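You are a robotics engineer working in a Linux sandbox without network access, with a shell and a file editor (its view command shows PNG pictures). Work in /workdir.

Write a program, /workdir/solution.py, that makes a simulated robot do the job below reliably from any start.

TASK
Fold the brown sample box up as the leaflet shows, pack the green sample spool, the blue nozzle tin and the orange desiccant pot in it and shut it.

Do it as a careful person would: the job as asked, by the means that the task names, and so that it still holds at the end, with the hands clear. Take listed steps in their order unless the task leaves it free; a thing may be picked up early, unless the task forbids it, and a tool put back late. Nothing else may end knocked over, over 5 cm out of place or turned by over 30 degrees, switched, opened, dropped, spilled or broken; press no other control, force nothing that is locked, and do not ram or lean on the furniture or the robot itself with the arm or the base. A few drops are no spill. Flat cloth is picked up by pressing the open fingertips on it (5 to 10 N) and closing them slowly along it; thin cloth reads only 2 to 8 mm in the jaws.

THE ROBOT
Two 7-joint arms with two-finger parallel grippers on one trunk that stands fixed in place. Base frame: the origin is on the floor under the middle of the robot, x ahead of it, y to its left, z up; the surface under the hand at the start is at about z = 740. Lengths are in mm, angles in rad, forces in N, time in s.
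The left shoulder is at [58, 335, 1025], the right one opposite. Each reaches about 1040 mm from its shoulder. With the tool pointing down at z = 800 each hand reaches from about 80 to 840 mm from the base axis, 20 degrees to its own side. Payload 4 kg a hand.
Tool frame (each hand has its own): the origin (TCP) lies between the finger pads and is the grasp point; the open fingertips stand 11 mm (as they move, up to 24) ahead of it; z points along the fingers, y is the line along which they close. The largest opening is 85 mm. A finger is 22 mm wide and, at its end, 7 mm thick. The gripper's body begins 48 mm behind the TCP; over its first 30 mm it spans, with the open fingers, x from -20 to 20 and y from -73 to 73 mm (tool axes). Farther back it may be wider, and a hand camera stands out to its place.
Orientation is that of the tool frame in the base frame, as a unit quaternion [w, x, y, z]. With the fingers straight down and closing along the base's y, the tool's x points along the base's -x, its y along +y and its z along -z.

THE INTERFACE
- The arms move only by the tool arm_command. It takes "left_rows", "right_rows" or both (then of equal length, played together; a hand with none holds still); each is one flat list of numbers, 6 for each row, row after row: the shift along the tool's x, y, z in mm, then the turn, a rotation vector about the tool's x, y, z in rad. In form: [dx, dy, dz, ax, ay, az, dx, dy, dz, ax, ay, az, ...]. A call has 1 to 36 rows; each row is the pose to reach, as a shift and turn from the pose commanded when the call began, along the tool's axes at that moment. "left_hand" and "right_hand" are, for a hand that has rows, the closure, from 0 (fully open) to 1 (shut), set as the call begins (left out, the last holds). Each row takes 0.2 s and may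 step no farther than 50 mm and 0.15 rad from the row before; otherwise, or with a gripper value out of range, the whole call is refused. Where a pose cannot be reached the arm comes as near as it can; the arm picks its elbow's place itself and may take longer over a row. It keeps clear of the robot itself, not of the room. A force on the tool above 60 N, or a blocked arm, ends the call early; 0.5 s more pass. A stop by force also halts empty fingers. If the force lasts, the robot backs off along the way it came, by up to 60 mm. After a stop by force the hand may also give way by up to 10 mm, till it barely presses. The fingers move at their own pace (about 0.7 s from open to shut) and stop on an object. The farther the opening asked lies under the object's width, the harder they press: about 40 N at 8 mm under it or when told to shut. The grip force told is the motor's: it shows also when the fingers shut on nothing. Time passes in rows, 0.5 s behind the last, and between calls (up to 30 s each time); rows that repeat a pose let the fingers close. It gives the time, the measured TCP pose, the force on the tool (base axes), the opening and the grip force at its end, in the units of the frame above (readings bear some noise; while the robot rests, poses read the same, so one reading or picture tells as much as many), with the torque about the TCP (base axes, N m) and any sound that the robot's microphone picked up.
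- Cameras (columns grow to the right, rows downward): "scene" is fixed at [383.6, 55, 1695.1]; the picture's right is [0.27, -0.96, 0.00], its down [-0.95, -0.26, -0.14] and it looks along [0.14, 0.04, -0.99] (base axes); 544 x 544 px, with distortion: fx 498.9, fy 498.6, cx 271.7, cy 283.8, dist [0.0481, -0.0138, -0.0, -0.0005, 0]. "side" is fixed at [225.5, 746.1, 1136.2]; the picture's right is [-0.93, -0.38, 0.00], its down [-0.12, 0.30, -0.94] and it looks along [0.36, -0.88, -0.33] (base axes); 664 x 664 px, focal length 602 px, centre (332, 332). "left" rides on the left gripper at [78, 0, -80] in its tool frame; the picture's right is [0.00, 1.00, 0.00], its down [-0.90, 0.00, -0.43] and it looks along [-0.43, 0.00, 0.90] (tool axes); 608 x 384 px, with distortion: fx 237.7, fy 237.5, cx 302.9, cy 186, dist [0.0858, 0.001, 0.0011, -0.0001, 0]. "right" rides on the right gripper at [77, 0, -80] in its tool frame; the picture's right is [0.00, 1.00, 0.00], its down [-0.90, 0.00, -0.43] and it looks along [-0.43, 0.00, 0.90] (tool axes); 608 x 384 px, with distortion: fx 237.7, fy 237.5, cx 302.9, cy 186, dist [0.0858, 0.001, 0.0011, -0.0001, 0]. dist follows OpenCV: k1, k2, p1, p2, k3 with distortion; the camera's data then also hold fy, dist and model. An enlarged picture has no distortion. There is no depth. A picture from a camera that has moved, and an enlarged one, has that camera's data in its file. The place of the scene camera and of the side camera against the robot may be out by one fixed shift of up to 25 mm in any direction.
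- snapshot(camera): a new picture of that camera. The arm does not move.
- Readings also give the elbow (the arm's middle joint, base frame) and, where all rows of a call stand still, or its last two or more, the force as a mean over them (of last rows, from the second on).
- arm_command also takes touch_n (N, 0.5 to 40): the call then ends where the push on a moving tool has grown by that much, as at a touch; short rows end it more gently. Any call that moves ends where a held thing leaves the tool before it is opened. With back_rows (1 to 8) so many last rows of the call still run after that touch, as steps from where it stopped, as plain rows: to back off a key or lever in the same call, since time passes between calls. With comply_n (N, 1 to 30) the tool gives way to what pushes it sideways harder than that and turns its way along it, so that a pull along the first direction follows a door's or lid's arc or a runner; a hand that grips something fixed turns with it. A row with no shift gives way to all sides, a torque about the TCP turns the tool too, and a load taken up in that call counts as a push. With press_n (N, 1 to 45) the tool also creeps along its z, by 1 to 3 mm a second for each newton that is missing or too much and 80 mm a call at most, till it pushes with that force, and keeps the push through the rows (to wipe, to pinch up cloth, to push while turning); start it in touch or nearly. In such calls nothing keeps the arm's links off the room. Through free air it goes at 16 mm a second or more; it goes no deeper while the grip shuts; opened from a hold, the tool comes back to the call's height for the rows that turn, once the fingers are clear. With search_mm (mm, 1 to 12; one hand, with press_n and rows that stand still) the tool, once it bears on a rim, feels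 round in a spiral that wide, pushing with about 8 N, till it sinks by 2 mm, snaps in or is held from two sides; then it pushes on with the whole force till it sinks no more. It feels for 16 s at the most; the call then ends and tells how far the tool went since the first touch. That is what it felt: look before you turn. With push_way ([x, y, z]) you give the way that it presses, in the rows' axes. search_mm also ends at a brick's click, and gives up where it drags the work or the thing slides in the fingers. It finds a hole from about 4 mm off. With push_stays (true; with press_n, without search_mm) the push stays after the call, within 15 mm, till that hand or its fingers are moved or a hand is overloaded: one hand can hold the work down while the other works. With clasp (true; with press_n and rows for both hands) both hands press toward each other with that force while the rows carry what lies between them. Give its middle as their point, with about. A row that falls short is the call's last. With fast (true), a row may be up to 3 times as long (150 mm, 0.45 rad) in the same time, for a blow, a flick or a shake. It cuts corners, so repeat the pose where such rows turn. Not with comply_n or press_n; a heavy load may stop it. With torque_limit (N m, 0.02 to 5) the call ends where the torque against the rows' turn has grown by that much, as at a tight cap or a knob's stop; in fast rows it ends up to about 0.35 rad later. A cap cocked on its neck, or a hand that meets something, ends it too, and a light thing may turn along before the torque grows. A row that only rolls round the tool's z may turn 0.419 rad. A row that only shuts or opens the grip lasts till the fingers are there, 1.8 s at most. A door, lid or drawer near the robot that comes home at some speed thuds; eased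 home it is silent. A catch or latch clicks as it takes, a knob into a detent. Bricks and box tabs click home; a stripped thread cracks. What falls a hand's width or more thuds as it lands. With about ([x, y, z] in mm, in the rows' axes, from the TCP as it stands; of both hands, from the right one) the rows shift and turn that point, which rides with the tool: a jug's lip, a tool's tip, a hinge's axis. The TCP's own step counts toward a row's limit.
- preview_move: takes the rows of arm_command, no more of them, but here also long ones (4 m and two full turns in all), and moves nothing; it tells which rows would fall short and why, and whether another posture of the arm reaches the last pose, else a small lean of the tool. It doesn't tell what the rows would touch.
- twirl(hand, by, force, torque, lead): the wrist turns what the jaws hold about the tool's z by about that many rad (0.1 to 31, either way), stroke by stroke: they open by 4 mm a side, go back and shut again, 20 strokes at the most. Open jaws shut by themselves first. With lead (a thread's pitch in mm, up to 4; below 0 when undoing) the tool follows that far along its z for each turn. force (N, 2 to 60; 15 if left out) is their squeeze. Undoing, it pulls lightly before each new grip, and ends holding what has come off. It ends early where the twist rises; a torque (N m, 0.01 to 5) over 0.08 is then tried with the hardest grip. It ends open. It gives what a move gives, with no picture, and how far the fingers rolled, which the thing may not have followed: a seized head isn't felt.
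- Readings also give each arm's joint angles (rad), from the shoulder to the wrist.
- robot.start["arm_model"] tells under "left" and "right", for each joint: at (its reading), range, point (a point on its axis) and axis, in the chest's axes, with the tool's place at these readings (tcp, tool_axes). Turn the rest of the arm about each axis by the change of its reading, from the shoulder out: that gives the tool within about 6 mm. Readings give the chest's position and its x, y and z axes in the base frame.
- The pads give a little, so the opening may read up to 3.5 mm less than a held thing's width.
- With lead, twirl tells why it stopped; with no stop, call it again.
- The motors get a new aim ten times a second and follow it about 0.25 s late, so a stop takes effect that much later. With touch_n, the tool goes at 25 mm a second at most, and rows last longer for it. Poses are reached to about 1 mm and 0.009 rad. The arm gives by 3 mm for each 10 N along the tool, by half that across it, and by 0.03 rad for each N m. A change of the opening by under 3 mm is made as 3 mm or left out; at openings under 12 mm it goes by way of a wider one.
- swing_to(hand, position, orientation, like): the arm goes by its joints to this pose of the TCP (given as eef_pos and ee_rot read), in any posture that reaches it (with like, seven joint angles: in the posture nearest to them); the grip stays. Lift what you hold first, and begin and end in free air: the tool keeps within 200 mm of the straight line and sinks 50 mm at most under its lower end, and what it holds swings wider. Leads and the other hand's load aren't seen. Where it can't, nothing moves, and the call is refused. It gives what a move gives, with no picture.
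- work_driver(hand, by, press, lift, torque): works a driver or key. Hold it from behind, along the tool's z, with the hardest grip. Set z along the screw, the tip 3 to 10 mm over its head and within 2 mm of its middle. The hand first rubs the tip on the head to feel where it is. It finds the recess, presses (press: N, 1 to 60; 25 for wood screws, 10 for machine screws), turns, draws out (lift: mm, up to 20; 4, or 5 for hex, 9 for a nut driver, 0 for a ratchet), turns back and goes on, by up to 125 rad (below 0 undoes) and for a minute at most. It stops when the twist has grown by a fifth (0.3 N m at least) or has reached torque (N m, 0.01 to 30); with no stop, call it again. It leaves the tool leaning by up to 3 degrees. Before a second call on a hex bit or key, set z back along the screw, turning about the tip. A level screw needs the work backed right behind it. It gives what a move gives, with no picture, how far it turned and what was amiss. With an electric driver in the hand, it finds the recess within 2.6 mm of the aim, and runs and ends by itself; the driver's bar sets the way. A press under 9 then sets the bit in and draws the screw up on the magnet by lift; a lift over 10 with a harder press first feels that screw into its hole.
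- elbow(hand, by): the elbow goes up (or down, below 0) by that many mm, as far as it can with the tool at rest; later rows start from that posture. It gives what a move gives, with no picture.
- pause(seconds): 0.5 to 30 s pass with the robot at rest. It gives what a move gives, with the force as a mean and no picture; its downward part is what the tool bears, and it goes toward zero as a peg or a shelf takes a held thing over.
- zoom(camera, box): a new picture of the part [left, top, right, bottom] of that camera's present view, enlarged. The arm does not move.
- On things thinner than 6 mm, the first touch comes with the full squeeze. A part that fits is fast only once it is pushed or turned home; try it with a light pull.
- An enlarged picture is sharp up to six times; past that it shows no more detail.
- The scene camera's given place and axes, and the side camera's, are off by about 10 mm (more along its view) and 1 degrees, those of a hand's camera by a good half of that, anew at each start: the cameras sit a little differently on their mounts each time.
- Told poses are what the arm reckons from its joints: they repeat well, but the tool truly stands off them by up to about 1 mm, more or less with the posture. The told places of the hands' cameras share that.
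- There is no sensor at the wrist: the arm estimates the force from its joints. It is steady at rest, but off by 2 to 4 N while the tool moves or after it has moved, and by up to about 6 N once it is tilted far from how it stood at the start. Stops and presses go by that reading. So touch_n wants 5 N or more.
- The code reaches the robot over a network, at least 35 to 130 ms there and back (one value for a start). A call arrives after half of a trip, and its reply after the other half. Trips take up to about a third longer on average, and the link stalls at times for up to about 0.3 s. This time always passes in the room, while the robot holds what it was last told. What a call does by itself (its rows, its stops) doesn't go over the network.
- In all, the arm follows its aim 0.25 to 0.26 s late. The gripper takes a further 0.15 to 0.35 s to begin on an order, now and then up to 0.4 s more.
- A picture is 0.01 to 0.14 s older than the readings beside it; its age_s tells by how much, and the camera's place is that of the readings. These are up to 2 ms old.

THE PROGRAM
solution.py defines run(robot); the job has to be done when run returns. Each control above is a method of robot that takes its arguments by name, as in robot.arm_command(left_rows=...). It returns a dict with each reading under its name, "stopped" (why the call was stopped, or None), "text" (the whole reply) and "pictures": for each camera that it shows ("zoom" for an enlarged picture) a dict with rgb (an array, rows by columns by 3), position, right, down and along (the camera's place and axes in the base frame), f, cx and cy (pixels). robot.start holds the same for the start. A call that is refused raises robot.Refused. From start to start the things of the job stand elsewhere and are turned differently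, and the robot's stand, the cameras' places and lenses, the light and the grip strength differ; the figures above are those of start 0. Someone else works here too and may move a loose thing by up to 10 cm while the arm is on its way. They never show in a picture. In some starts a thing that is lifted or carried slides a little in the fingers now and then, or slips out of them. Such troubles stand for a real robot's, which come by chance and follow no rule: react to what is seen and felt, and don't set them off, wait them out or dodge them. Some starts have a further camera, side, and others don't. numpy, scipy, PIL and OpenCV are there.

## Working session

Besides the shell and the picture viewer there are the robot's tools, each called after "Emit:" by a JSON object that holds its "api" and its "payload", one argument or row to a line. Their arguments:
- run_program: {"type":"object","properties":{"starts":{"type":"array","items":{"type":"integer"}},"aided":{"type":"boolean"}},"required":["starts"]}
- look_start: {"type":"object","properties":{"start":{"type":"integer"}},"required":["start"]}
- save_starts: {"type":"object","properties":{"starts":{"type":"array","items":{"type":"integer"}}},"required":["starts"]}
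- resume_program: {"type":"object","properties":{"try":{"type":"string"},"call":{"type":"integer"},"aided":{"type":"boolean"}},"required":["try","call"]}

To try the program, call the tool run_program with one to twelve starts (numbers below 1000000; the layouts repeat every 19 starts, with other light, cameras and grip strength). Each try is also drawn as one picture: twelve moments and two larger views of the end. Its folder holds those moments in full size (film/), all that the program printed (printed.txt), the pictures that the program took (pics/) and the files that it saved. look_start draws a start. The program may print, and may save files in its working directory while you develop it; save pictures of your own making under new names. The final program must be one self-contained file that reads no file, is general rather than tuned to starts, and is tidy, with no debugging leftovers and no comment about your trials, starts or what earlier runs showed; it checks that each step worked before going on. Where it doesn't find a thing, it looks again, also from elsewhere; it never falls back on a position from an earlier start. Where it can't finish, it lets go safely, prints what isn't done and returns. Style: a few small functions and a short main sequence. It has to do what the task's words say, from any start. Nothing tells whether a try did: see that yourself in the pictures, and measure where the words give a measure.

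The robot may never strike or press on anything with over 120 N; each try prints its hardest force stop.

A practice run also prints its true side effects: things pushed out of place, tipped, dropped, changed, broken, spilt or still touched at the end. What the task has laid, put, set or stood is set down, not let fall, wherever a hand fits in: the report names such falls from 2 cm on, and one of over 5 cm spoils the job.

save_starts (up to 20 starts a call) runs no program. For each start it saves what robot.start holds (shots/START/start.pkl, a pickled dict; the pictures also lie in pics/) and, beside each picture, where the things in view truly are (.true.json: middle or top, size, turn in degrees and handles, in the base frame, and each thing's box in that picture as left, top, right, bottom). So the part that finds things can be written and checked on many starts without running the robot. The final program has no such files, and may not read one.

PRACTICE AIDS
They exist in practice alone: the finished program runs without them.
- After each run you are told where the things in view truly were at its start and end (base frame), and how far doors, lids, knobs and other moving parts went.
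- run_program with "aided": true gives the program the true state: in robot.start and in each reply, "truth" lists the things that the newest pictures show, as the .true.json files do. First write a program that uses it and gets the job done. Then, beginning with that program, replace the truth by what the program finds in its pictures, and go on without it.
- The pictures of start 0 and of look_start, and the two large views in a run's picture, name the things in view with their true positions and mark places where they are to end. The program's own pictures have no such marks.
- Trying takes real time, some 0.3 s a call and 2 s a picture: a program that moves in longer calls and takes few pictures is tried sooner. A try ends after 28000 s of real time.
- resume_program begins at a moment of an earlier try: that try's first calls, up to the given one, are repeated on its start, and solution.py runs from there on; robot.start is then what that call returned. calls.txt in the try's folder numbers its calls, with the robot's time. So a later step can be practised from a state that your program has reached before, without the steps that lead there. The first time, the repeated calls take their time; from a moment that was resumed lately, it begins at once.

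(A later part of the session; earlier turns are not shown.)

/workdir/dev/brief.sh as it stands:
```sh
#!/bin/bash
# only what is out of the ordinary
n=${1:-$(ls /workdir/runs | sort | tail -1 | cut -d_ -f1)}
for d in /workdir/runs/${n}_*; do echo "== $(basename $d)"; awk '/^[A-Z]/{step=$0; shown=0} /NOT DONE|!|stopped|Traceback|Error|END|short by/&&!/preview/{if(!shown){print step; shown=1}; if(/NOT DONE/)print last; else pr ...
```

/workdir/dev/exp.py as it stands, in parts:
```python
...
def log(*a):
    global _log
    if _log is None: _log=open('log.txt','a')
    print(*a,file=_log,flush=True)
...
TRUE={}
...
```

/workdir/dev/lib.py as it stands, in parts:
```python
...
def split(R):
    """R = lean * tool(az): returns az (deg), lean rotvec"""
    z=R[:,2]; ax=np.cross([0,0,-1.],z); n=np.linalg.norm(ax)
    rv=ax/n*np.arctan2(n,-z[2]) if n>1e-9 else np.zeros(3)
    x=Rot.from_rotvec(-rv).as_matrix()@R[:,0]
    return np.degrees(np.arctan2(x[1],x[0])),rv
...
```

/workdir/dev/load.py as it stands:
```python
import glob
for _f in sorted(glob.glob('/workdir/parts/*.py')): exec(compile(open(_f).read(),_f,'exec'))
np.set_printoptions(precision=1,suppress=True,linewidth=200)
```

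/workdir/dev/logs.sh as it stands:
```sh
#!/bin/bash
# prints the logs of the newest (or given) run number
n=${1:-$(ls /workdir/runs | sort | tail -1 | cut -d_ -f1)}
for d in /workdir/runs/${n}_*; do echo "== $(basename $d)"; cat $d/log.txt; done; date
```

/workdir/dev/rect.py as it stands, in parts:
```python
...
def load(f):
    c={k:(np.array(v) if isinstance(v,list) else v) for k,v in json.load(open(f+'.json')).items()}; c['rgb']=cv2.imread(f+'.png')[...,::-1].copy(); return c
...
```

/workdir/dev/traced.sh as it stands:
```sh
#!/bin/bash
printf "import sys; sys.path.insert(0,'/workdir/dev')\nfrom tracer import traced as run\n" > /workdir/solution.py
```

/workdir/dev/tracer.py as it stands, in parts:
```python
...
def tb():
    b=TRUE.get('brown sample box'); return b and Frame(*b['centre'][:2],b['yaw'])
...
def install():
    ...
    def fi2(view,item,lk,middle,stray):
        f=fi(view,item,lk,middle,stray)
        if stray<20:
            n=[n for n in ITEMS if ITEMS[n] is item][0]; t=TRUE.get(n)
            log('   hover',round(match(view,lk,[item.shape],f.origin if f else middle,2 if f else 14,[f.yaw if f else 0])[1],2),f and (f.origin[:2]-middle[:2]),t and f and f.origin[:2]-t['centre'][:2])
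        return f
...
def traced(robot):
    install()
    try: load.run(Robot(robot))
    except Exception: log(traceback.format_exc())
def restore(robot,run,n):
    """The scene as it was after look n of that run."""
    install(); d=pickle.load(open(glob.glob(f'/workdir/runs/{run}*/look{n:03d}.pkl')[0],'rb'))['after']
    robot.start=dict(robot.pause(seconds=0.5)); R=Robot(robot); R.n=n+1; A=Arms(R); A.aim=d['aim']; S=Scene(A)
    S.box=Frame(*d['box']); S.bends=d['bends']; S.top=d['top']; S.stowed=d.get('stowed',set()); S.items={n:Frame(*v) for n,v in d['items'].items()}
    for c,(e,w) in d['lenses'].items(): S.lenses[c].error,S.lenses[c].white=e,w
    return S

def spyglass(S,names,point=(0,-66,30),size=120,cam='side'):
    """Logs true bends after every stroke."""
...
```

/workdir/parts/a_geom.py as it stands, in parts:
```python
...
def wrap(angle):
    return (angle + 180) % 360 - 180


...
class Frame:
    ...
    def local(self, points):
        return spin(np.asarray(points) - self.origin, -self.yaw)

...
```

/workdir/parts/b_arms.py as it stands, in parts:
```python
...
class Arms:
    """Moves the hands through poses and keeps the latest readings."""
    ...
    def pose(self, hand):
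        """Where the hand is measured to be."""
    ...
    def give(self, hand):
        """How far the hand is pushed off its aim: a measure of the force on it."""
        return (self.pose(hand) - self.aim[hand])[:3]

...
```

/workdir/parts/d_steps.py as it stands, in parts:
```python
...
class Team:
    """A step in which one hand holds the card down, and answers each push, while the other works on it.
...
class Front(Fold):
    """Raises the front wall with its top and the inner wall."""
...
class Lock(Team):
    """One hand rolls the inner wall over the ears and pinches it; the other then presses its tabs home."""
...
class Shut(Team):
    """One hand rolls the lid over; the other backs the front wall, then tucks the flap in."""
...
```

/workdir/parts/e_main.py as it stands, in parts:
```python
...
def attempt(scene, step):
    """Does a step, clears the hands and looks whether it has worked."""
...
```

```bash
cd /workdir && dev/brief.sh; sed -n '/^Slide/,$p' runs/089_start16/log.txt | tail -32 | cut -c1-200
```

```text
== 089_start13
Lock  left 26 (35, 90, 10) room 31
   t361 #171 stopped in row 3 (left hand): the held thing left the tool; the comman
   t363 #173 stopped in row 4 (left hand): the held thing left the tool; the comman
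   t366 #175 stopped in row 4 (left hand): the held thing left the tool; the comman
Shut  left 35 (0, 0, (0, 10)) room 20
   END {'RLW': (102, 85), 'LLW': (90, 25), 'flap': (84, 21), 'top': (82, 43), 'iw': (97, 23)}
  ! The box is folded, packed and shut.
== 089_start14
Shut  left 35 (0, 0, (0, 10)) room 20
   END {'RLW': (102, 86), 'top': (92, 42), 'iw': (87, 22), 'LLW': (89, 25), 'flap': (85, 22)}
  ! The box is folded, packed and shut.
== 089_start15
Lock  left 19 (-35, -90, -10) room 36
   t317 #144 stopped in row 3 (left hand): the held thing left the tool; the comman
Shut  left 35 (0, 0, (0, 10)) room 20
   END {'iw': (87, 22), 'top': (92, 42), 'RLW': (102, 85), 'flap': (84, 20), 'LLW': (89, 24)}
  ! The box is folded, packed and shut.
== 089_start16
Lock  right 23 (-35, -90, -10) room 23
   t314 #148 stopped in row 3 (right hand): the held thing left the tool; the comma
Shut  left 35 (0, 0, (0, 10)) room 20
   t638 #356  left hand out of reach, approached as far as the arm can: row 1 (row 1: the arm would meet the other arm; short by 7.0 m
  ! Shut: a pose is out of reach
  look t647 #361 box [465.8 -34.3   0.7] err [ 0.8  1.7 -0.3] bw=42~52 lid=33~23 F=60~66
   END {'top': (80, 43), 'iw': (99, 24), 'RLW': (90, 84), 'LLW': (101, 98), 'flap': (60, 166)}
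Shut  left 35 (0, 0, (0, 10)) room 20
   END {'top': (81, 43), 'iw': (98, 23), 'RLW': (90, 84), 'LLW': (100, 97), 'flap': (-6, 176)}
  ! The box is folded, packed and shut.
== 089_start17
Lock  left 22 (-35, -90, -10) room 31
   t324 #151 stopped in row 4 (left hand): the held thing left the tool; the comman
Shut  left 35 (0, 0, (0, 10)) room 20
   END {'top': (82, 43), 'iw': (97, 23), 'LLW': (88, 25), 'RLW': (102, 86), 'flap': (84, 21)}
  ! The box is folded, packed and shut.
== 089_start18
Pack green sample spool left 4 56
  ! Pack: the green sample spool has been moved
  look t384 #197 box [499.6  76.3 -87.8] err [-0.3  0.6  0.2] 
Wing  left 15 (12, 0, (0, 0)) room 29
  look t494 #281 box [490.1 -39.6  -0.5] err [ 0.1  0.4 -0.5] LW=6~8
Shut  left 35 (0, 0, (0, 10)) room 20
   END {'RLW': (102, 83), 'top': (92, 42), 'iw': (86, 22), 'LLW': (90, 25), 'flap': (84, 21)}
  ! The box is folded, packed and shut.
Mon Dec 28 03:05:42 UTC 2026
  look t427 #241 box [464.8 -39.8   0.2] err [0.8 0.2 0.2] 
   preview 2 (29, 'right', array([328., 147.,   1., 180.,   0., -12.]), array([512., 170.,   2., -90.,   0.,   0.])) right hand would fall short: row 10, 11, 12, 13, 14, 15, 16, 17, 18, 19, 20, 21, 22
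   preview 1 (29, 'right', array([328., 147.,   1., 180.,   0., -12.]), array([512., 170.,   2., -90.,   0.,   0.])) right hand would fall short: row 6, 7, 8, 9, 10, 11, 12, 13, 14, 15, 16, 17, 18, 19
   preview 2 (33, 'right', array([328., 135.,   0., 180.,   0.,   0.]), array([512., 170.,   4., -90.,  -0.,  10.])) right hand would fall short: row 10, 11, 12, 13, 14, 15, 16, 17, 18, 19, 20, 21, 22
   preview 1 (33, 'right', array([328., 135.,   0., 180.,   0.,   0.]), array([512., 170.,   4., -90.,  -0.,  10.])) right hand would fall short: row 6, 7, 8, 9, 10, 11, 12, 13, 14, 15, 16, 17, 18, 19
   preview 2 (26, 'left', array([ 328.,  147.,    0., -180.,    0.,    0.]), array([512., 147.,   4., -45.,   7.,  -7.])) left hand would fall short: row 10, 23, 24, 25, 26 (row 10: the arm would meet
   preview 2 (34, 'left', array([ 328.,  159.,    0., -180.,    0.,    0.]), array([512., 120.,   4.,  90.,   0., -10.])) right hand would fall short: row 4, 5, 6, 7, 8, 9, 10, 11, 12, 13, 14, 15, 16,
   preview 1 (34, 'left', array([ 328.,  159.,    0., -180.,    0.,    0.]), array([512., 120.,   4.,  90.,   0., -10.])) right hand would fall short: row 4, 5, 6, 7, 8, 9, 10, 11, 12, 13, 14, 15, 16,
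   preview 2 (34, 'left', array([ 328.,  159.,    0., -180.,    0.,    0.]), array([512., 120.,   4., -45.,   7.,  -7.])) left hand would fall short: row 10 (row 10: the arm would meet the other arm; 
Wing  left 15 (0, 0, (0, 0)) room 44
  look t480 #276 box [465.4 -39.1  -0.1] err [ 0.4  0.9 -0.1] LW=101~101
Wing  left 12 (0, 0, (0, 0)) room 28
  look t531 #299 box [466.2 -38.8   0.4] err [0.2 0.2 0.4] RW=102~101
Flap  left 12 (0, 0, (0, 0)) room 26
  look t575 #320 box [465.8 -39.1   0.3] err [0.8 0.9 0.3] F=60~59
   preview 2 (37, 'left', array([379., 133.,  18., -90.,  -0.,  42.]), array([557., -67.,  24.,  90.,   0., -35.])) left hand would fall short: row 9, 10, 11, 12, 13, 14, 15, 16, 17, 18, 19, 20, 21, 2
   preview 1 (37, 'left', array([379., 133.,  18., -90.,  -0.,  42.]), array([557., -67.,  24.,  90.,   0., -35.])) left hand would fall short: row 5, 6, 7, 8, 9, 10, 11, 12, 13, 14, 15, 16, 17, 18, 1
   preview 2 (37, 'left', array([379., 133.,  18.,  90.,  -0.,  42.]), array([557., -67.,  24.,  90.,   0., -35.])) left hand would fall short: row 20, 21, 22, 23 (row 20: the arm would meet the other
   preview 2 (50, 'left', array([550., 134.,  18., -90.,  -0.,  42.]), array([374., -68.,  24.,  90.,   0., -20.])) left hand would fall short: row 9, 10, 11, 12, 13, 14, 15, 16, 17, 18, 19, 20, 21, 2
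   preview 1 (50, 'left', array([550., 134.,  18., -90.,  -0.,  42.]), array([374., -68.,  24.,  90.,   0., -20.])) left hand would fall short: row 5, 6, 7, 8, 9, 10, 11, 12, 13, 14, 15, 16, 17, 18, 1
Back  left 45 (-85.5, 0) room 92
  look t615 #347 box [466.6 -43.    0.5] err [ 0.6 -4.   0.5] bw=-0~40 RW=90
Shut  left 35 (0, 0, (0, 10)) room 20
   t638 #356  left hand out of reach, approached as far as the arm can: row 1 (row 1: the arm would meet the other arm; short by 7.0 m
  ! Shut: a pose is out of reach
  look t647 #361 box [465.8 -34.3   0.7] err [ 0.8  1.7 -0.3] bw=42~52 lid=33~23 F=60~66
  NOT DONE
   END {'top': (80, 43), 'iw': (99, 24), 'RLW': (90, 84), 'LLW': (101, 98), 'flap': (60, 166)}
Shut  left 35 (0, 0, (0, 10)) room 20
  look t678 #377 box [466.6 -11.    1.3] err [-1.1 20.   0.3] bw=44~84 lid=48~86 F=-6~87  tin off [  0.5 -14.3]
   END {'top': (81, 43), 'iw': (98, 23), 'RLW': (90, 84), 'LLW': (100, 97), 'flap': (-6, 176)}
  ! The box is folded, packed and shut.
```

```bash
cd /workdir && sed -n 347,377p runs/089_start16/calls.txt | tr '\n' ';'; ls runs/089_start16/film runs/089_start16/pics | tail -32 | tr '\n' ' '; python3 -c "
import cv2,glob,numpy as np
fs=sorted(glob.glob('runs/089_start16/pics/*zoom.png'))[-3:]+sorted(glob.glob('runs/089_start16/film/*'))[-2:]
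print(fs)
ims=[cv2.imread(f) for f in fs]
cv2.imwrite('/tmp/a.png',np.hstack([cv2.resize(i,(int(i.shape[1]*340/i.shape[0]),340)) for i in ims]))"
```

```text
347 614.9 s zoom;348 615.4 s preview_move;349 621.3 s arm_command;350 622.5 s arm_command;351 622.6 s snapshot;352 623.8 s arm_command;353 626.5 s arm_command;354 633.2 s arm_command;355 635.4 s arm_command;356 637.9 s arm_command;357 641.5 s arm_command;358 643.9 s arm_command;359 646.9 s arm_command;360 647.0 s snapshot;361 647.2 s zoom;362 647.6 s preview_move;363 650.8 s arm_command;364 652.7 s arm_command;365 652.8 s snapshot;366 654.0 s arm_command;367 656.5 s arm_command;368 661.0 s arm_command;369 663.2 s arm_command;370 665.7 s arm_command;371 667.4 s arm_command;372 669.6 s arm_command;373 672.5 s arm_command;374 674.8 s arm_command;375 677.5 s arm_command;376 677.5 s snapshot;377 677.7 s zoom;305_zoom.json 305_zoom.png 310_scene.json 310_scene.png 328_scene.json 328_scene.png 329_zoom.json 329_zoom.png 333_scene.json 333_scene.png 350_scene.json 350_scene.png 351_zoom.json 351_zoom.png 362_scene.json 362_scene.png 378_scene.json 378_scene.png 379_zoom.json 379_zoom.png 383_scene.json 383_scene.png 392_scene.json 392_scene.png 393_zoom.json 393_zoom.png 397_scene.json 397_scene.png 408_scene.json 408_scene.png 409_zoom.json 409_zoom.png ['runs/089_start16/pics/379_zoom.png', 'runs/089_start16/pics/393_zoom.png', 'runs/089_start16/pics/409_zoom.png', 'runs/089_start16/film/10_623s.png', 'runs/089_start16/film/11_678s.png']
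```

View /tmp/a.png

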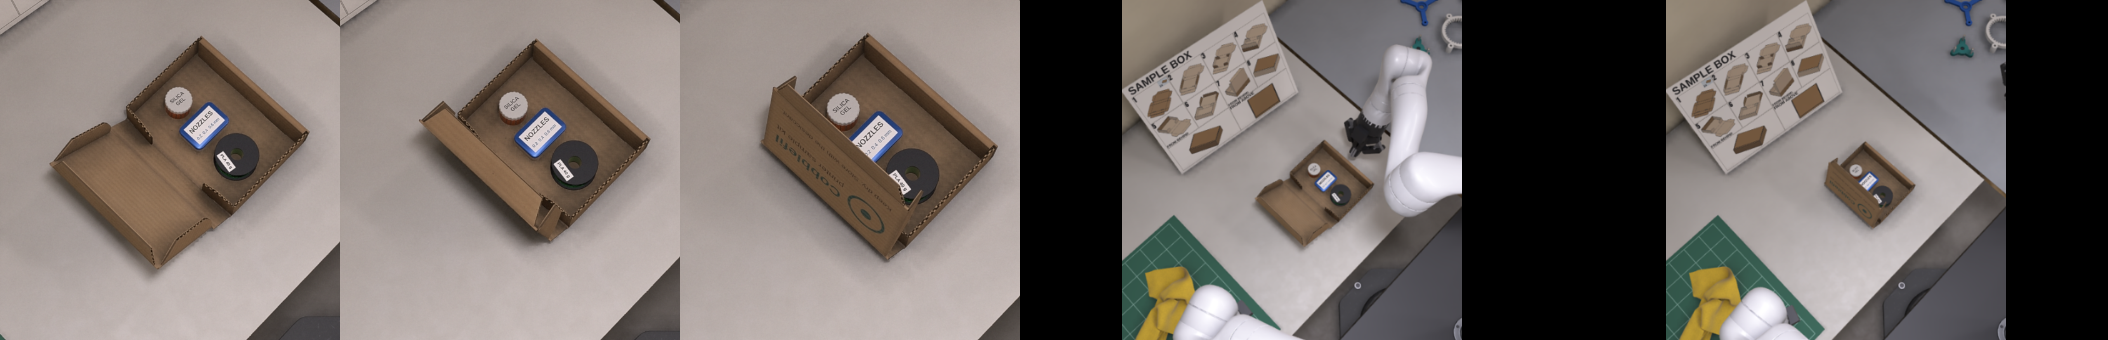

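```bash
cd /workdir && grep -rh "approached as far" runs/*/log.txt runs/*/printed.txt 2>/dev/null | awk '{print length($0), $0}' | sort -rn | head -3 | cut -c1-700; cat dev/exp.py | head -60; cat > solution.py <<'P'
import sys; sys.path.insert(0,'/workdir/dev')
from tracer import *
def run(robot):
    S=restore(robot,'089_start16',347); A=S.arms
    mv=Arms.move
    def move(A,*a,**k):
        try: mv(A,*a,**k)
        except Trouble: log(A.reading['text'][:900]); raise
        finally: log('give',A.give('left'),A.give('right'),(A.pose('left')-A.aim['left'])[3:],(A.pose('right')-A.aim['right'])[3:])
    Arms.move=move
    load.attempt(S,Shut(S))
P
```

```text
159    t312 #138  [] ["left hand out of reach, approached as far as the arm can: row 2 (row 2: the arm would meet the robot's body; short by 31.0 mm and 0.0 rad)"]
159    t282 #120  [] ["left hand out of reach, approached as far as the arm can: row 2 (row 2: the arm would meet the robot's body; short by 22.0 mm and 0.0 rad)"]
159    !! ['left hand out of reach, approached as far as the arm can: row 10 (row 10: joint 6, 7 at its end (1 is at the shoulder); short by 9.0 mm and 0.07 rad)']
from load import *
import pickle
_log=None
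def log(*a):
    global _log
    if _log is None: _log=open('log.txt','a')
    print(*a,file=_log,flush=True)
def short(n): return {'lid':'lid','lid flap':'flap','front wall':'fw','wall top':'top','inner wall':'iw','back wall':'bw'}.get(n,''.join(w[0] for w in n.split()).upper())
TRUE={}
def take(rep):
    new={t['name'].replace('brown sample box ',''):t for t in rep.get('truth',[]) or []}
    TRUE.update(new); return new
def truth(robot,tag='',cam='scene'):
    new=take(robot.snapshot(camera=cam)); b=TRUE['brown sample box']
    log(tag,'BOX',b['centre'],b['yaw'],b['tilt'],' '.join(f"{short(n)}={t['now']:.0f}" for n,t in sorted(new.items()) if abs(t.get('now',0))>0.5))
    return Frame(b['centre'][0],b['centre'][1],b['yaw'])
def resume(robot):
    robot.start=dict(robot.pause(seconds=0.5)); return Arms(robot)
def say(A,F,*hs,tag=''):
    for h in hs: log(f"  {tag} t{A.reading['clock']:.0f} {h[0]} tip",F.local(A.pose(h)[:3]),'give',spin(A.give(h),-F.yaw),'F',spin(A.reading[h+'_contact_force'],-F.yaw),'w',A.opening(h))
_cams={}
def view(robot,p,size=130,cam='side'):
    if cam not in _cams or cam in HANDS: _cams[cam]=robot.snapshot(camera=cam)['pictures'][cam]
    c=_cams[cam]; H,W=c['rgb'].shape[:2]
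    d=p+[0,0,740]-c['position']; z=d@c['along']; u=c['cx']+c['f']*(d@c['right'])/z; v=c['cy']+c['f']*(d@c['down'])/z; r=size*c['f']/z
    return take(robot.zoom(camera=cam,box=[int(max(0,u-r)),int(max(0,v-r)),int(min(W,u+r)),int(min(H,v+r))]))
class Aided:
    """Stands in for the vision."""
    def __init__(s,robot): s.robot=robot; take(robot.start); s.look()
    def look(s,tag=''):
        s.box=truth(s.robot,tag); return s.box
    def item(s,name):
        t=TRUE[name]; return Frame(*t['centre'][:2],t['yaw'])
    def obstacles(s,but=None):
        return np.array([[*t['centre'][:2],t['centre'][2]-740,np.hypot(*t['size'][:2])/2*(0.75 if 'tin' not in n else 1)] for n,t in TRUE.items() if n in ITEMS and n!=but]+[[0,0,-999,1]])

def spy(A):
    """Logs stops and sounds."""
    call=A.call
    def c(control,**k):
        r=call(control,**k)
        h=re.findall('heard:.*',r['text'])
        if r['stopped'] or h or 'short by' in r['text']: log(f"  t{r['clock']:.0f}",(r['stopped'] or '')[:70],h,re.findall('.*short by.*',r['text']))
        return r
    A.call=c; return A
def items(F): log('  items',{n.split()[-1]:(F.local(np.array(t['centre'])-[0,0,740]).round().tolist(),round(wrap(t['yaw']-F.yaw)),t['tilt']) for n,t in TRUE.items() if n in ITEMS})
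```

Emit:
{"api": "resume_program", "payload": {
  "try": "089_start16",
  "call": 347,
  "aided": true
}}

```text
start 16: the program ran to its end; ended at 648 s after 15 calls; force stops 0; side effects: none; picture: runs/090_start16/film.png
truly, at the start (base frame, mm): brown sample box middle [452.0, -24.0, 741.0], turned 71.0 degrees; green sample spool middle [558.0, 200.0, 752.0], turned -115.0 degrees; brown sample box inside top [450.0, -23.0, 743.0], turned 71.0 degrees; blue nozzle tin middle [317.0, -205.0, 750.0], turned -99.0 degrees; orange desiccant pot middle [594.0, -218.0, 754.0], turned -19.0 degrees; brown sample box right side middle [489.0, 82.0, 741.0], turned to 0.0 degrees (shut 90.0, open 0.0); brown sample box right front ear middle [575.0, 52.0, 741.0], turned to -0.0 degrees (shut 90.0, open 0.0); brown sample box right back ear middle [405.0, 112.0, 741.0], turned to 0.0 degrees (shut 90.0, open 0.0); brown sample box front wall middle [537.0, -53.0, 741.0], turned to -0.0 degrees (shut 90.0, open 0.0); brown sample box left front ear middle [501.0, -160.0, 741.0], turned to -0.0 degrees (shut 90.0, open 0.0); brown sample box wall top middle [559.0, -61.0, 741.0], turned to -0.0 degrees (shut 90.0, open 0.0); brown sample box back wall middle [367.0, 6.0, 741.0], turned to -0.0 degrees (shut 90.0, open 0.0); brown sample box inner wall middle [581.0, -69.0, 741.0], turned to -0.0 degrees (shut 90.0, open 0.0); brown sample box right lid wing middle [319.0, 132.0, 741.0], turned to 0.0 degrees (shut 90.0, open 0.0); brown sample box left side middle [415.0, -129.0, 741.0], turned to 0.0 degrees (shut 90.0, open 0.0); brown sample box lid middle [288.0, 34.0, 741.0], turned to -0.0 degrees (shut 90.0, open 0.0)
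truly, at the end (base frame, mm): brown sample box middle [465.0, -35.0, 741.0], turned 1.0 degrees; green sample spool middle [419.0, -27.0, 755.0], turned 171.0 degrees; brown sample box inside top [465.0, -33.0, 743.0], turned 1.0 degrees; blue nozzle tin middle [475.0, -26.0, 753.0], turned -89.0 degrees; orange desiccant pot middle [521.0, -25.0, 757.0], turned -94.0 degrees; yellow cloth middle [512.0, 529.0, 758.0], its own corners [[441.0, 600.0, 743.0], [511.0, 522.0, 743.0], [637.0, 484.0, 743.0], [444.0, 516.0, 743.0]], 25% lying open; planet carrier middle [569.0, -546.0, 758.0], turned -81.0 degrees; brown sample box lid flap middle [463.0, 82.0, 906.0], turned to 60.3 degrees (shut 90.0, open 0.0); brown sample box left lid wing middle [379.0, 63.0, 839.0], turned to 100.9 degrees (shut 90.0, open 0.0); brown sample box left front ear middle [401.0, -102.0, 762.0], turned to 89.5 degrees (shut 90.0, open 0.0); brown sample box lid middle [463.0, 78.0, 833.0], turned to 31.4 degrees (shut 90.0, open 0.0); brown sample box wall top middle [467.0, -101.0, 783.0], turned to 80.1 degrees (shut 90.0, open 0.0); brown sample box front wall middle [467.0, -104.0, 762.0], turned to 89.4 degrees (shut 90.0, open 0.0); ring gear middle [529.0, -672.0, 754.0], turned -108.0 degrees; brown sample box inner wall middle [467.0, -97.0, 764.0], turned to 98.7 degrees (shut 90.0, open 0.0); brown sample box right front ear middle [533.0, -99.0, 763.0], turned to 89.5 degrees (shut 90.0, open 0.0)
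truly, parts that move: brown sample box right side turns from 90 (shut) to 0 (open) degrees: 0 at the start, 0 to 154.6 on the way, 88.7 at the end; brown sample box right front ear turns from 90 (shut) to 0 (open) degrees: -0 at the start, -58.9 to 144.3 on the way, 89.5 at the end; brown sample box right back ear turns from 90 (shut) to 0 (open) degrees: 0 at the start, -58.9 to 145.3 on the way, 84.9 at the end; brown sample box front wall turns from 90 (shut) to 0 (open) degrees: -0 at the start, -0 to 90.7 on the way, 89.4 at the end; brown sample box left front ear turns from 90 (shut) to 0 (open) degrees: -0 at the start, -57.6 to 151.7 on the way, 89.5 at the end; brown sample box wall top turns from 90 (shut) to 0 (open) degrees: -0 at the start, -0 to 89 on the way, 80.1 at the end; brown sample box back wall turns from 90 (shut) to 0 (open) degrees: -0 at the start, -0.6 to 90.7 on the way, 44.9 at the end; brown sample box inner wall turns from 90 (shut) to 0 (open) degrees: -0 at the start, -0 to 110.1 on the way, 98.7 at the end
```

```bash
cd /workdir && dev/logs.sh | cut -c1-900
```

```text
== 090_start16
Shut  left 35 (0, 0, (0, 10)) room 20
give [ 0.5 -0.5 -1. ] [ 1.2 -0.8 -0. ] [0.1 0.2 0.2] [ 0.2 -0.1 -0.2]
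give [ 0.5 -0.5 -1. ] [ 0.1 -0.2 -1. ] [0.1 0.2 0.2] [ 0.2 -0.1 -0.1]
give [ 0.5 -0.5 -1. ] [ 0.6 -0.  -0.9] [0.1 0.2 0.2] [ 0.2 -0.1 -0.2]
give [ 0.6  0.2 -1.1] [ 0.7 -0.  -0.7] [ 0.2  0.  -0.1] [ 0.2 -0.1 -0.2]
give [ 0.4 -0.2  1.2] [ 1.1 -2.  -0.6] [ 0.1 -0.4 -0. ] [ 0.1 -0.3  0. ]
give [ 0.4  0.8 -0.2] [ 0.5  0.5 -0.6] [ 0.1 -0.1  0.1] [ 0.2 -0.1 -0.2]
   t639 #357  left hand out of reach, approached as far as the arm can: row 1 (row 1: the arm would meet the other arm; short by 8.0 m
clock: 639.2
left_eef_pos: [461.8, 7.4, 820.5]
left_ee_rot: [0.101, 0.7, 0.706, 0.022]
left_contact_force: [-1.7, 3.2, 5.1]
left_torque: [-0.18, -0.23, -0.23]
left_gripper_width: 0.0
left_gripper_force: 21.8
left_joint angles: [0.948, 0.654, 0.386, 1.817, -0.421, 0.536, -1.894]
left_elbow: [215.1, 124.0, 1357.1]
left hand out of reach, approached as far as the arm can: row 1 (row 1: the arm would meet the other arm; short by 8.0 mm and 0.105 rad)
right_eef_pos: [467.7, -108.2, 809.7]
right_ee_rot: [-0.002, 0.711, -0.703, 0.0]
right_contact_force: [-1.3, -4.2, 0.7]
right_torque: [0.13, -0.18, 0.09]
right_gripper_width: 0.0
right_gripper_force: 16.9
right_joint angles: [-1.944, -1.279, -1.567, 1.745, -1.286, 1.524, -1.018]
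right_elbow: [197.0, 51.0, 1139.9]
left joints allow a turn about the tool's z of: [6.283, -1.571]
right joints allow a turn about the tool's z of: [2.094, -4.887]
chest
give [0. 0. 0.] [ 0.5 -0.7 -1. ] [0. 0. 0.] [ 0.2 -0.2 -0.2]
  ! Shut: a pose is out of reach
give [-0.5 -0.2 -1.9] [ 0.5  1.  -0.9] [ 0.3 -0.3 -0.1] [ 0.2 -0.2 -0.3]
give [-0.4 -1.1 -1.7] [ 0.5  0.5 -0.9] [ 0.3 -0.2  0.3] [ 0.2 -0.2 -0.2]
give [-0.4 -1.1 -1.8] [-0.2  0.1 -1.2] [ 0.2 -0.   0.3] [-0.2 -0.1 -0.2]
  look t648 #362 box [465.8 -33.4   1.3] err [0.8 1.6 0.3] F=60~66 LW=101 lid=31~23 LFE=90 top=80 fw=89 iw=99 RW=90 RFE=90 RS=89 LS=90 LBE=88 RBE=85 bw=42~52
  NOT DONE
   END {'flap': (60, 166), 'LLW': (101, 99), 'top': (80, 43), 'iw': (99, 24), 'RLW': (90, 84)}
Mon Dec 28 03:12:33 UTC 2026
```

```bash
cd /workdir && python3 - <<'P'
def sub(f,a,b):
    s=open(f).read(); assert s.count(a)==1,(f,a,s.count(a)); open(f,'w').write(s.replace(a,b))
sub('dev/tracer.py',"            h=re.findall('heard:.*',r['text'])\n","""            for hd in HANDS:
                J=r.get(hd+'_joint angles')
                if J is not None:
                    if (J[1]<0)!=LAST.get(hd+'flip',False): log(f'   ! #{s.n} {hd} j2 now {J[1]:.2f}',np.array(J),r[hd+'_eef_pos'],r[hd+'_elbow'])
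                    LAST[hd+'flip']=J[1]<0
                    if name=='arm_command': print(s.n,hd,*J,*r[hd+'_eef_pos'],*r[hd+'_ee_rot'],*r[hd+'_elbow'],file=open('joints.txt','a'))
            h=re.findall('heard:.*',r['text'])
""")
import pickle,numpy as np
s=pickle.load(open('shots/0/start.pkl','rb'))
for h in ('left','right'):
    m=s['arm_model'][h]; print(h,m.keys() if isinstance(m,dict) else type(m))
    print(m)
P
dev/traced.sh
head -40 runs/089_start16/log.txt | cut -c1-150 | grep -v preview
```

```text
left dict_keys(['at', 'range', 'point', 'axis', 'slides', 'tcp', 'tool_axes'])
{'at': [-0.38938, 0.57788, -0.74089, 1.41354, 0.3927, 1.30044, 2.76617], 'range': [[-3.05433, 3.05433], [-2.19911, 2.19911], [-3.05433, 3.05433], [0.03491, 2.53073], [-3.05433, 3.05433], [-2.04204, 2.04204], [-3.05433, 3.05433]], 'point': [[60.0, 330.0, -128.4], [58.0, 335.0, 0.0], [161.9, 384.5, 176.2], [266.6, 422.4, 354.8], [452.0, 343.2, 301.5], [547.0, 305.7, 273.2], [547.0, 305.5, 105.8]], 'axis': [[0.0, 0.0, -1.0], [-0.3796, 0.9251, 0.0], [0.5054, 0.2074, 0.8376], [0.2429, 0.8972, -0.3688], [0.8969, -0.3526, -0.267], [0.3659, 0.9307, 0.0001], [0.0002, 0.0, -1.0]], 'slides': [False, False, False, False, False, False, False], 'tcp': [547.0, 305.5, -36.3], 'tool_axes': [[-1.0, -0.0008, -0.0002], [-0.0008, 1.0, 0.0], [0.0002, 0.0, -1.0]]}
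right dict_keys(['at', 'range', 'point', 'axis', 'slides', 'tcp', 'tool_axes'])
{'at': [-0.05585, 0.54594, -0.7107, 1.31755, 0.34889, 1.4001, 2.50455], 'range': [[-3.05433, 3.05433], [-2.19911, 2.19911], [-3.05433, 3.05433], [0.03491, 2.53073], [-3.05433, 3.05433], [-2.04204, 2.04204], [-3.05433, 3.05433]], 'point': [[60.0, -330.0, -128.4], [59.7, -335.4, 0.0], [168.4, -347.8, 179.8], [274.2, -348.9, 361.8], [435.8, -221.2, 329.2], [519.5, -158.8, 311.5], [519.6, -158.1, 144.0]], 'axis': [[0.0, 0.0, 1.0], [0.0558, 0.9984, 0.0], [-0.5183, 0.029, -0.8547], [-0.5145, 0.7878, 0.3387], [-0.7912, -0.5884, 0.1668], [-0.5965, 0.8026, 0.0018], [-0.0014, -0.0032, 1.0]], 'slides': [False, False, False, False, False, False, False], 'tcp': [519.8, -157.6, 2.0], 'tool_axes': [[-1.0, -0.0021, -0.0014], [-0.0021, 1.0, 0.0032], [0.0014, 0.0032, -1.0]]}
  look t35 #22 box [452.5 -23.2  70.7] err [ 0.9 -0.2 -0.3] 
Side  right 8 (0, 0, (0, 0)) room 27
  look t98 #47 box [452.2 -23.   70.7] err [ 0.1 -0.1 -0.3] LFE=-29~-24 LS=90~88 LBE=-29~-24
Side  left 7 (0, 0, (0, 0)) room 27
  look t142 #68 box [452.1 -23.   70.8] err [ 0.1 -0.1 -0.2] RS=90~88 RFE=-0~-24 RBE=-29~-24
Ears  right 9 (270, (0, 0)) room 37
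  look t192 #87 box [451.5 -22.5  70.7] err [ 0.6 -0.3 -0.3] RFE=-29 LFE=89~86 LBE=88~86
Ears  left 9 (0, array([10.,  0.])) room 33
  look t241 #106 box [451.3 -22.7  70.7] err [ 0.4 -0.2 -0.3] RFE=-29~86 RBE=85~86
Front  right 11 (0, 0, (0, 0)) room 32
  look t290 #129 box [449.7 -22.   70.5] err [0.8 0.6 0.5] RFE=84 fw=0~49 top=-0~24 iw=-0~7
Lock  right 23 (-35, -90, -10) room 23
   t314 #148 stopped in row 3 (right hand): the held thing left the tool; the comma
   t326 #156  heard: click, click
  look t337 #163 box [449.8 -23.6  70.7] err [ 0.4  0.3 -0.3] fw=51~90 top=9~84 iw=27~96
Pack blue nozzle tin left 4 39
   hover 0.0 [-2. -2.] [-0.5 -0.3]
  look t357 #178 box [449.8 -23.5  70.7] err [ 0.4  0.3 -0.3] RFE=90 fw=89 top=81 iw=98
   at [10.3  9.9 13. ]
Pack green sample spool left 3 56
   hover 0.0 [0. 0.] [0.5 0.7]
  look t378 #191 box [449.8 -23.5  70.7] err [ 0.4  0.3 -0.3] 
   at [-46.   10.6  15. ]
```

```bash
cd /workdir && cat > solution.py <<'P'
import sys; sys.path.insert(0,'/workdir/dev')
from tracer import *
def run(robot):
    load.LID[1:]=[]
    traced(robot)
P
sed -i "s/log('   hover',round(match(view,lk,\[item.shape\],f.origin if f else middle,2 if f else 14,\[f.yaw if f else 0\])\[1\],2),/view.known=0*view.known; log('   hover',round(match(view,lk,[item.shape],f.origin if f else middle,2 if f else 14,[f.yaw if f else 0])[1],2),/" dev/tracer.py
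```

```text
(no output)
```

Emit:
{"api": "run_program", "payload": {
  "starts": [16],
  "aided": true
}}

```text
start 16: the program ran to its end; ended at 672 s after 311 calls; force stops 0; side effects: kit box lid is still touched; kit box right dust is still touched; kit box left dust is still touched; picture: runs/091_start16/film.png
truly, at the start (base frame, mm): brown sample box middle [452.0, -24.0, 741.0], turned 71.0 degrees; green sample spool middle [558.0, 200.0, 752.0], turned -115.0 degrees; brown sample box inside top [450.0, -23.0, 743.0], turned 71.0 degrees; blue nozzle tin middle [317.0, -205.0, 750.0], turned -99.0 degrees; orange desiccant pot middle [594.0, -218.0, 754.0], turned -19.0 degrees; brown sample box right side middle [489.0, 82.0, 741.0], turned to 0.0 degrees (shut 90.0, open 0.0); brown sample box right front ear middle [575.0, 52.0, 741.0], turned to -0.0 degrees (shut 90.0, open 0.0); brown sample box right back ear middle [405.0, 112.0, 741.0], turned to 0.0 degrees (shut 90.0, open 0.0); brown sample box front wall middle [537.0, -53.0, 741.0], turned to -0.0 degrees (shut 90.0, open 0.0); brown sample box left front ear middle [501.0, -160.0, 741.0], turned to -0.0 degrees (shut 90.0, open 0.0); brown sample box wall top middle [559.0, -61.0, 741.0], turned to -0.0 degrees (shut 90.0, open 0.0); brown sample box back wall middle [367.0, 6.0, 741.0], turned to -0.0 degrees (shut 90.0, open 0.0); brown sample box inner wall middle [581.0, -69.0, 741.0], turned to -0.0 degrees (shut 90.0, open 0.0); brown sample box right lid wing middle [319.0, 132.0, 741.0], turned to 0.0 degrees (shut 90.0, open 0.0); brown sample box left side middle [415.0, -129.0, 741.0], turned to 0.0 degrees (shut 90.0, open 0.0); brown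 sample box lid middle [288.0, 34.0, 741.0], turned to -0.0 degrees (shut 90.0, open 0.0)
truly, at the end (base frame, mm): brown sample box middle [284.0, -27.0, 741.0], turned 92.0 degrees; green sample spool middle [558.0, 200.0, 752.0], turned -115.0 degrees; brown sample box inside top [283.0, -28.0, 743.0], turned 92.0 degrees; blue nozzle tin middle [317.0, -205.0, 750.0], turned -99.0 degrees; orange desiccant pot middle [594.0, -218.0, 754.0], turned -19.0 degrees; yellow cloth middle [512.0, 529.0, 758.0], its own corners [[441.0, 600.0, 743.0], [511.0, 522.0, 743.0], [637.0, 484.0, 743.0], [444.0, 516.0, 743.0]], 25% lying open; planet carrier middle [569.0, -546.0, 758.0], turned -81.0 degrees; brown sample box left side middle [287.0, -121.0, 762.0], turned to 85.4 degrees (shut 90.0, open 0.0); brown sample box left front ear middle [356.0, -93.0, 764.0], turned to 81.0 degrees (shut 90.0, open 0.0); ring gear middle [529.0, -672.0, 754.0], turned -108.0 degrees; brown sample box left back ear middle [216.0, -100.0, 764.0], turned to 79.6 degrees (shut 90.0, open 0.0); brown sample box right side middle [282.0, 65.0, 762.0], turned to 86.2 degrees (shut 90.0, open 0.0); brown sample box right front ear middle [351.0, 42.0, 764.0], turned to 84.1 degrees (shut 90.0, open 0.0); brown sample box inner wall middle [368.0, -25.0, 785.0], turned to 75.4 degrees (shut 90.0, open 0.0); brown sample box left lid wing middle [110.0, -135.0, 741.0], turned to 0.0 degrees (shut 90.0, open 0.0); brown sample box wall top middle [385.0, -25.0, 772.0], turned to 32.8 degrees (shut 90.0, open 0.0)
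truly, parts that move: brown sample box right side turns from 90 (shut) to 0 (open) degrees: 0 at the start, 0 to 154.1 on the way, 86.2 at the end; brown sample box right front ear turns from 90 (shut) to 0 (open) degrees: -0 at the start, -57.2 to 144.5 on the way, 84.1 at the end; brown sample box right back ear turns from 90 (shut) to 0 (open) degrees: 0 at the start, -57.2 to 143.5 on the way, 83.1 at the end; brown sample box front wall turns from 90 (shut) to 0 (open) degrees: -0 at the start, -0.2 to 90.8 on the way, 41.6 at the end; brown sample box left front ear turns from 90 (shut) to 0 (open) degrees: -0 at the start, -51.8 to 151.2 on the way, 81 at the end; brown sample box wall top turns from 90 (shut) to 0 (open) degrees: -0 at the start, -0 to 69.4 on the way, 32.8 at the end; brown sample box back wall turns from 90 (shut) to 0 (open) degrees: -0 at the start, -1.4 to 0.5 on the way, -0 at the end; brown sample box inner wall turns from 90 (shut) to 0 (open) degrees: -0 at the start, -0 to 131.9 on the way, 75.4 at the end
```

```bash
cd /workdir && dev/logs.sh | grep -v preview | cut -c1-170 | grep -E '^[A-Z]|!'; python3 -c "
import numpy as np,glob
f=sorted(glob.glob('runs/*/joints.txt'))[-1]
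L=[l.split() for l in open(f)]
for h in ('left','right'):
  A=np.array([[float(x) for x in l[:1]+l[2:]] for l in L if l[1]==h]); 
  P=A[(abs(A[:,8]-350)<5)&(abs(abs(A[:,9])-400)<5)]; keep=[0]+[i for i in range(1,len(P)) if abs(P[i,1:8]-P[i-1,1:8]).max()>0.05]
  print(h); np.set_printoptions(precision=2,suppress=True,linewidth=200); print(P[keep][:,[0,1,2,3,4,5,6,7,10,15,16,17]])
"
```

```text
   ! #13 right j2 now -0.71 [-0.9 -0.7 -1.3  1.8 -0.7  1.6  0.9] [176.3, -10.7, 1023.9] [-119.8, -115.9, 1339.0]
Side  right 8 (0, 0, (0, 0)) room 27
Side  left 7 (0, 0, (0, 0)) room 27
Ears  right 9 (270, (0, 0)) room 37
Ears  left 9 (0, array([10.,  0.])) room 33
Front  right 11 (0, 0, (0, 0)) room 32
Lock  right 24 (-35, -90, -10) room 31
  ! Lock: the tabs do not click
Lock  right 20 (-35, -90, -10) room 34
  ! Lock: the tabs do not click
Lock  right 20 (-35, -90, -10) room 34
  ! Lock: the tabs do not click
Lock  right 20 (-35, -90, -10) room 34
  ! Lock: the tabs do not click
  ! Stopped, as the step Lock  keeps failing. Not done: folding the tray, packing the blue nozzle tin, packing the green sample spool, packing the orange desiccant pot, s
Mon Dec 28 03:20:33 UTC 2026
left
[[   1.     -0.49    0.14   -0.27    2.12    0.04    0.89    2.29  934.1   108.1   362.   1441.9 ]
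 [  12.      0.12    0.13    0.4     2.13   -0.06    0.89   -1.69  934.5   117.1   329.   1442.1 ]
 [  45.     -0.06    0.13    0.22    2.13   -0.04    0.89   -0.17  934.3   114.2   338.9  1442.1 ]
 [  64.      0.09    0.13    0.37    2.13   -0.06    0.89   -1.33  935.1   116.1   331.1  1442.  ]
 [  85.      0.08    0.13    0.36    2.13   -0.06    0.89   -1.41  934.4   116.8   331.   1441.9 ]
 [ 102.      0.09    0.13    0.37    2.12   -0.06    0.9    -1.26  934.5   118.8   330.   1441.  ]
 [ 108.     -0.19    0.13    0.05    2.13   -0.01    0.88    1.45  933.9   111.9   345.9  1442.1 ]
 [ 127.     -0.31    0.13   -0.08    2.12    0.01    0.89    2.27  935.1   109.9   352.   1442.  ]
 [ 143.     -0.05    0.13    0.21    2.13   -0.04    0.89   -0.46  934.6   114.    338.   1442.  ]
 [ 174.     -0.01    0.13    0.26    2.13   -0.04    0.89   -0.66  934.    116.    336.   1442.  ]
 [ 219.      0.05    0.13    0.33    2.13   -0.05    0.9    -1.39  934.8   116.    332.9  1441.8 ]
 [ 264.      0.02    0.13    0.29    2.13   -0.05    0.89   -1.6   934.4   115.1   334.2  1442.  ]
 [ 309.     -0.04    0.12    0.23    2.13   -0.04    0.89   -1.71  935.    112.9   338.1  1441.9 ]]
right
[[   2.     -1.11    0.26   -1.03    2.1     0.28    0.92    2.17  934.     99.1  -427.   1431.9 ]
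 [  20.     -2.33   -0.76   -1.38    2.1    -0.77    1.31   -1.29  934.1   255.   -111.   1327.2 ]
 [  43.     -2.33   -0.67   -1.45    2.1    -0.7     1.23   -1.05  934.3   233.2  -130.   1352.  ]
 [  66.     -2.39   -0.38   -1.77    2.1    -0.46    1.02   -0.17  934.    170.3  -208.1  1412.1 ]
 [  83.     -2.4    -0.35   -1.82    2.1    -0.41    0.99   -0.02  934.1   162.   -217.9  1416.9 ]
 [ 104.     -2.37   -0.39   -1.76    2.1    -0.46    1.02   -0.2   933.9   170.1  -206.1  1412.1 ]
 [ 125.     -2.4    -0.36   -1.82    2.1    -0.41    0.99   -0.07  933.6   163.9  -215.8  1417.  ]
 [ 172.     -2.33   -0.62   -1.5     2.09   -0.68    1.2    -0.94  933.8   224.1  -139.9  1363.1 ]
 [ 262.     -2.33   -0.63   -1.49    2.09   -0.68    1.21   -0.81  933.9   226.2  -138.   1361.  ]]
```

```bash
cd /workdir && grep -v preview runs/091_start16/log.txt | sed -n 2,30p | cut -c1-190; python3 -c "
import cv2,glob,numpy as np
fs=sorted(glob.glob('runs/091_start16/pics/*zoom.png'))[5:]
print(fs)
ims=[cv2.imread(f) for f in fs]
ims=[cv2.resize(i,(480,480)) for i in ims]
cv2.imwrite('/tmp/a.png',np.hstack(ims[:4]))"; sed -n '124,175p' runs/091_start16/calls.txt | tr '\n' ';' | sed 's/arm_command/ac/g'
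```

```text
  look t35 #22 box [452.4 -23.4  70.6] err [ 0.7 -0.2 -0.4] 
Side  right 8 (0, 0, (0, 0)) room 27
  look t94 #47 box [452.3 -23.3  70.6] err [-0.2 -0.4 -0.4] LFE=-25~-24 LS=89~88 LBE=-25~-24
Side  left 7 (0, 0, (0, 0)) room 27
  look t136 #68 box [452.3 -23.4  70.7] err [ 0.7 -0.1 -0.3] RS=90~88 RFE=-0~-24 RBE=-28~-24
Ears  right 9 (270, (0, 0)) room 37
  look t186 #87 box [452.3 -23.2  70.6] err [-0.1 -0.4 -0.4] RFE=-28 LFE=89~86 LBE=89~86
Ears  left 9 (0, array([10.,  0.])) room 33
  look t235 #106 box [452.6 -23.6  70.6] err [ 0.6 -0.5 -0.4] RFE=-28~86 RBE=84~86
Front  right 11 (0, 0, (0, 0)) room 32
  look t283 #129 box [451.5 -22.9  70.5] err [ 0.3 -0.4 -0.5] RFE=84 fw=0~49 top=-0~24 iw=-0~7
Lock  right 24 (-35, -90, -10) room 31
  ! Lock: the tabs do not click
  look t346 #176 box [439.8 -19.6  72.2] err [0.3 0.3 0.2] fw=51~56 top=6~34 iw=76~22
  NOT DONE
Lock  right 20 (-35, -90, -10) room 34
  ! Lock: the tabs do not click
  look t466 #221 box [387.5 -23.2  83.3] err [ 0.  -1.5  0.3] fw=52~56 top=39~34 iw=75~22 LS=83 LBE=80
  NOT DONE
Lock  right 20 (-35, -90, -10) room 34
  ! Lock: the tabs do not click
  look t593 #266 box [329.5 -21.5  86.4] err [ 0.6 -1.5  0.4] fw=52~56 top=35~34 iw=75~22
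  NOT DONE
Lock  right 20 (-35, -90, -10) room 34
  ! Lock: the tabs do not click
  look t672 #311 box [292.6 -26.8  91.3] err [-0.1 -8.6 -0.7] fw=52~56 LFE=81 top=33~34 iw=75~22
  NOT DONE
  ! Stopped, as the step Lock  keeps failing. Not done: folding the tray, packing the blue nozzle tin, packing the green sample spool, packing the orange desiccant pot, shutting the lid.
['runs/091_start16/pics/130_zoom.png', 'runs/091_start16/pics/156_zoom.png', 'runs/091_start16/pics/205_zoom.png', 'runs/091_start16/pics/254_zoom.png', 'runs/091_start16/pics/303_zoom.png', 'runs/091_start16/pics/350_zoom.png']
124 275.2 s ac;125 278.8 s ac;126 279.6 s ac;127 283.3 s ac;128 283.4 s snapshot;129 283.6 s zoom;130 284.4 s preview_move;131 284.5 s preview_move;132 284.5 s preview_move;133 284.9 s preview_move;134 284.9 s preview_move;135 285.0 s preview_move;136 285.4 s preview_move;137 285.4 s preview_move;138 285.5 s preview_move;139 285.8 s preview_move;140 285.9 s preview_move;141 286.0 s preview_move;142 286.5 s preview_move;143 291.1 s ac;144 294.6 s ac;145 296.4 s ac;146 296.4 s snapshot;147 297.9 s ac;148 302.2 s ac;149 304.6 s ac;150 305.8 s ac;151 307.6 s ac;152 309.0 s ac;153 310.4 s ac;154 311.8 s ac;155 313.1 s ac;156 314.5 s ac;157 315.9 s ac;158 317.3 s ac;159 318.7 s ac;160 320.1 s ac;161 322.2 s ac;162 324.8 s ac;163 326.2 s ac;164 327.5 s ac;165 328.9 s ac;166 330.3 s ac;167 331.7 s ac;168 333.1 s ac;169 334.5 s ac;170 336.4 s ac;171 338.1 s ac;172 341.5 s ac;173 342.4 s ac;174 346.2 s ac;175 346.3 s snapshot;
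```

View /tmp/a.png

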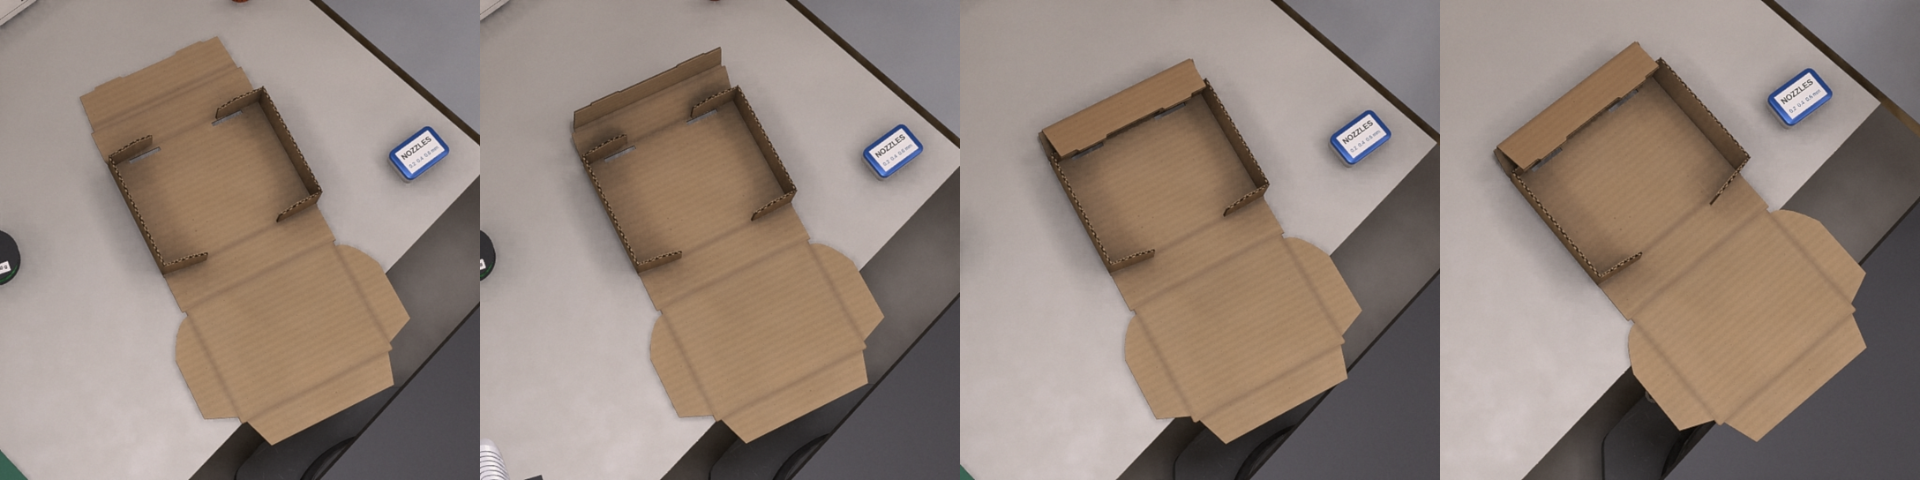

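```bash
cd /workdir && ls runs/091_start16/pics | head -8 | tr '\n' ' '; cat > solution.py <<'P'
import sys; sys.path.insert(0,'/workdir/dev')
from tracer import *
def run(robot):
    S=restore(robot,'091_start16',129); A=S.arms; S.bends.update(Front.bends)
    cam='side' if 'side' in pickle.load(open('/workdir/shots/16/start.pkl','rb'))['pictures'] else 'scene'
    lk=spyglass(S,['front wall','wall top','inner wall','left front ear','right front ear','left side','right side'],cam=cam)
    st=Team.stroke
    def st2(T,*a,**k): st(T,*a,**k); b=tb(); log('       box',S.box.local(b.origin),wrap(b.yaw-S.box.yaw),TRUE['brown sample box']['tilt'],'holder',S.box.local(A.pose(T.holder)[:3]))
    Team.stroke=st2
    load.attempt(S,Lock(S))
P
```

```text
000_left.json 000_left.png 000_right.json 000_right.png 000_scene.json 000_scene.png 000_side.json 000_side.png 
```

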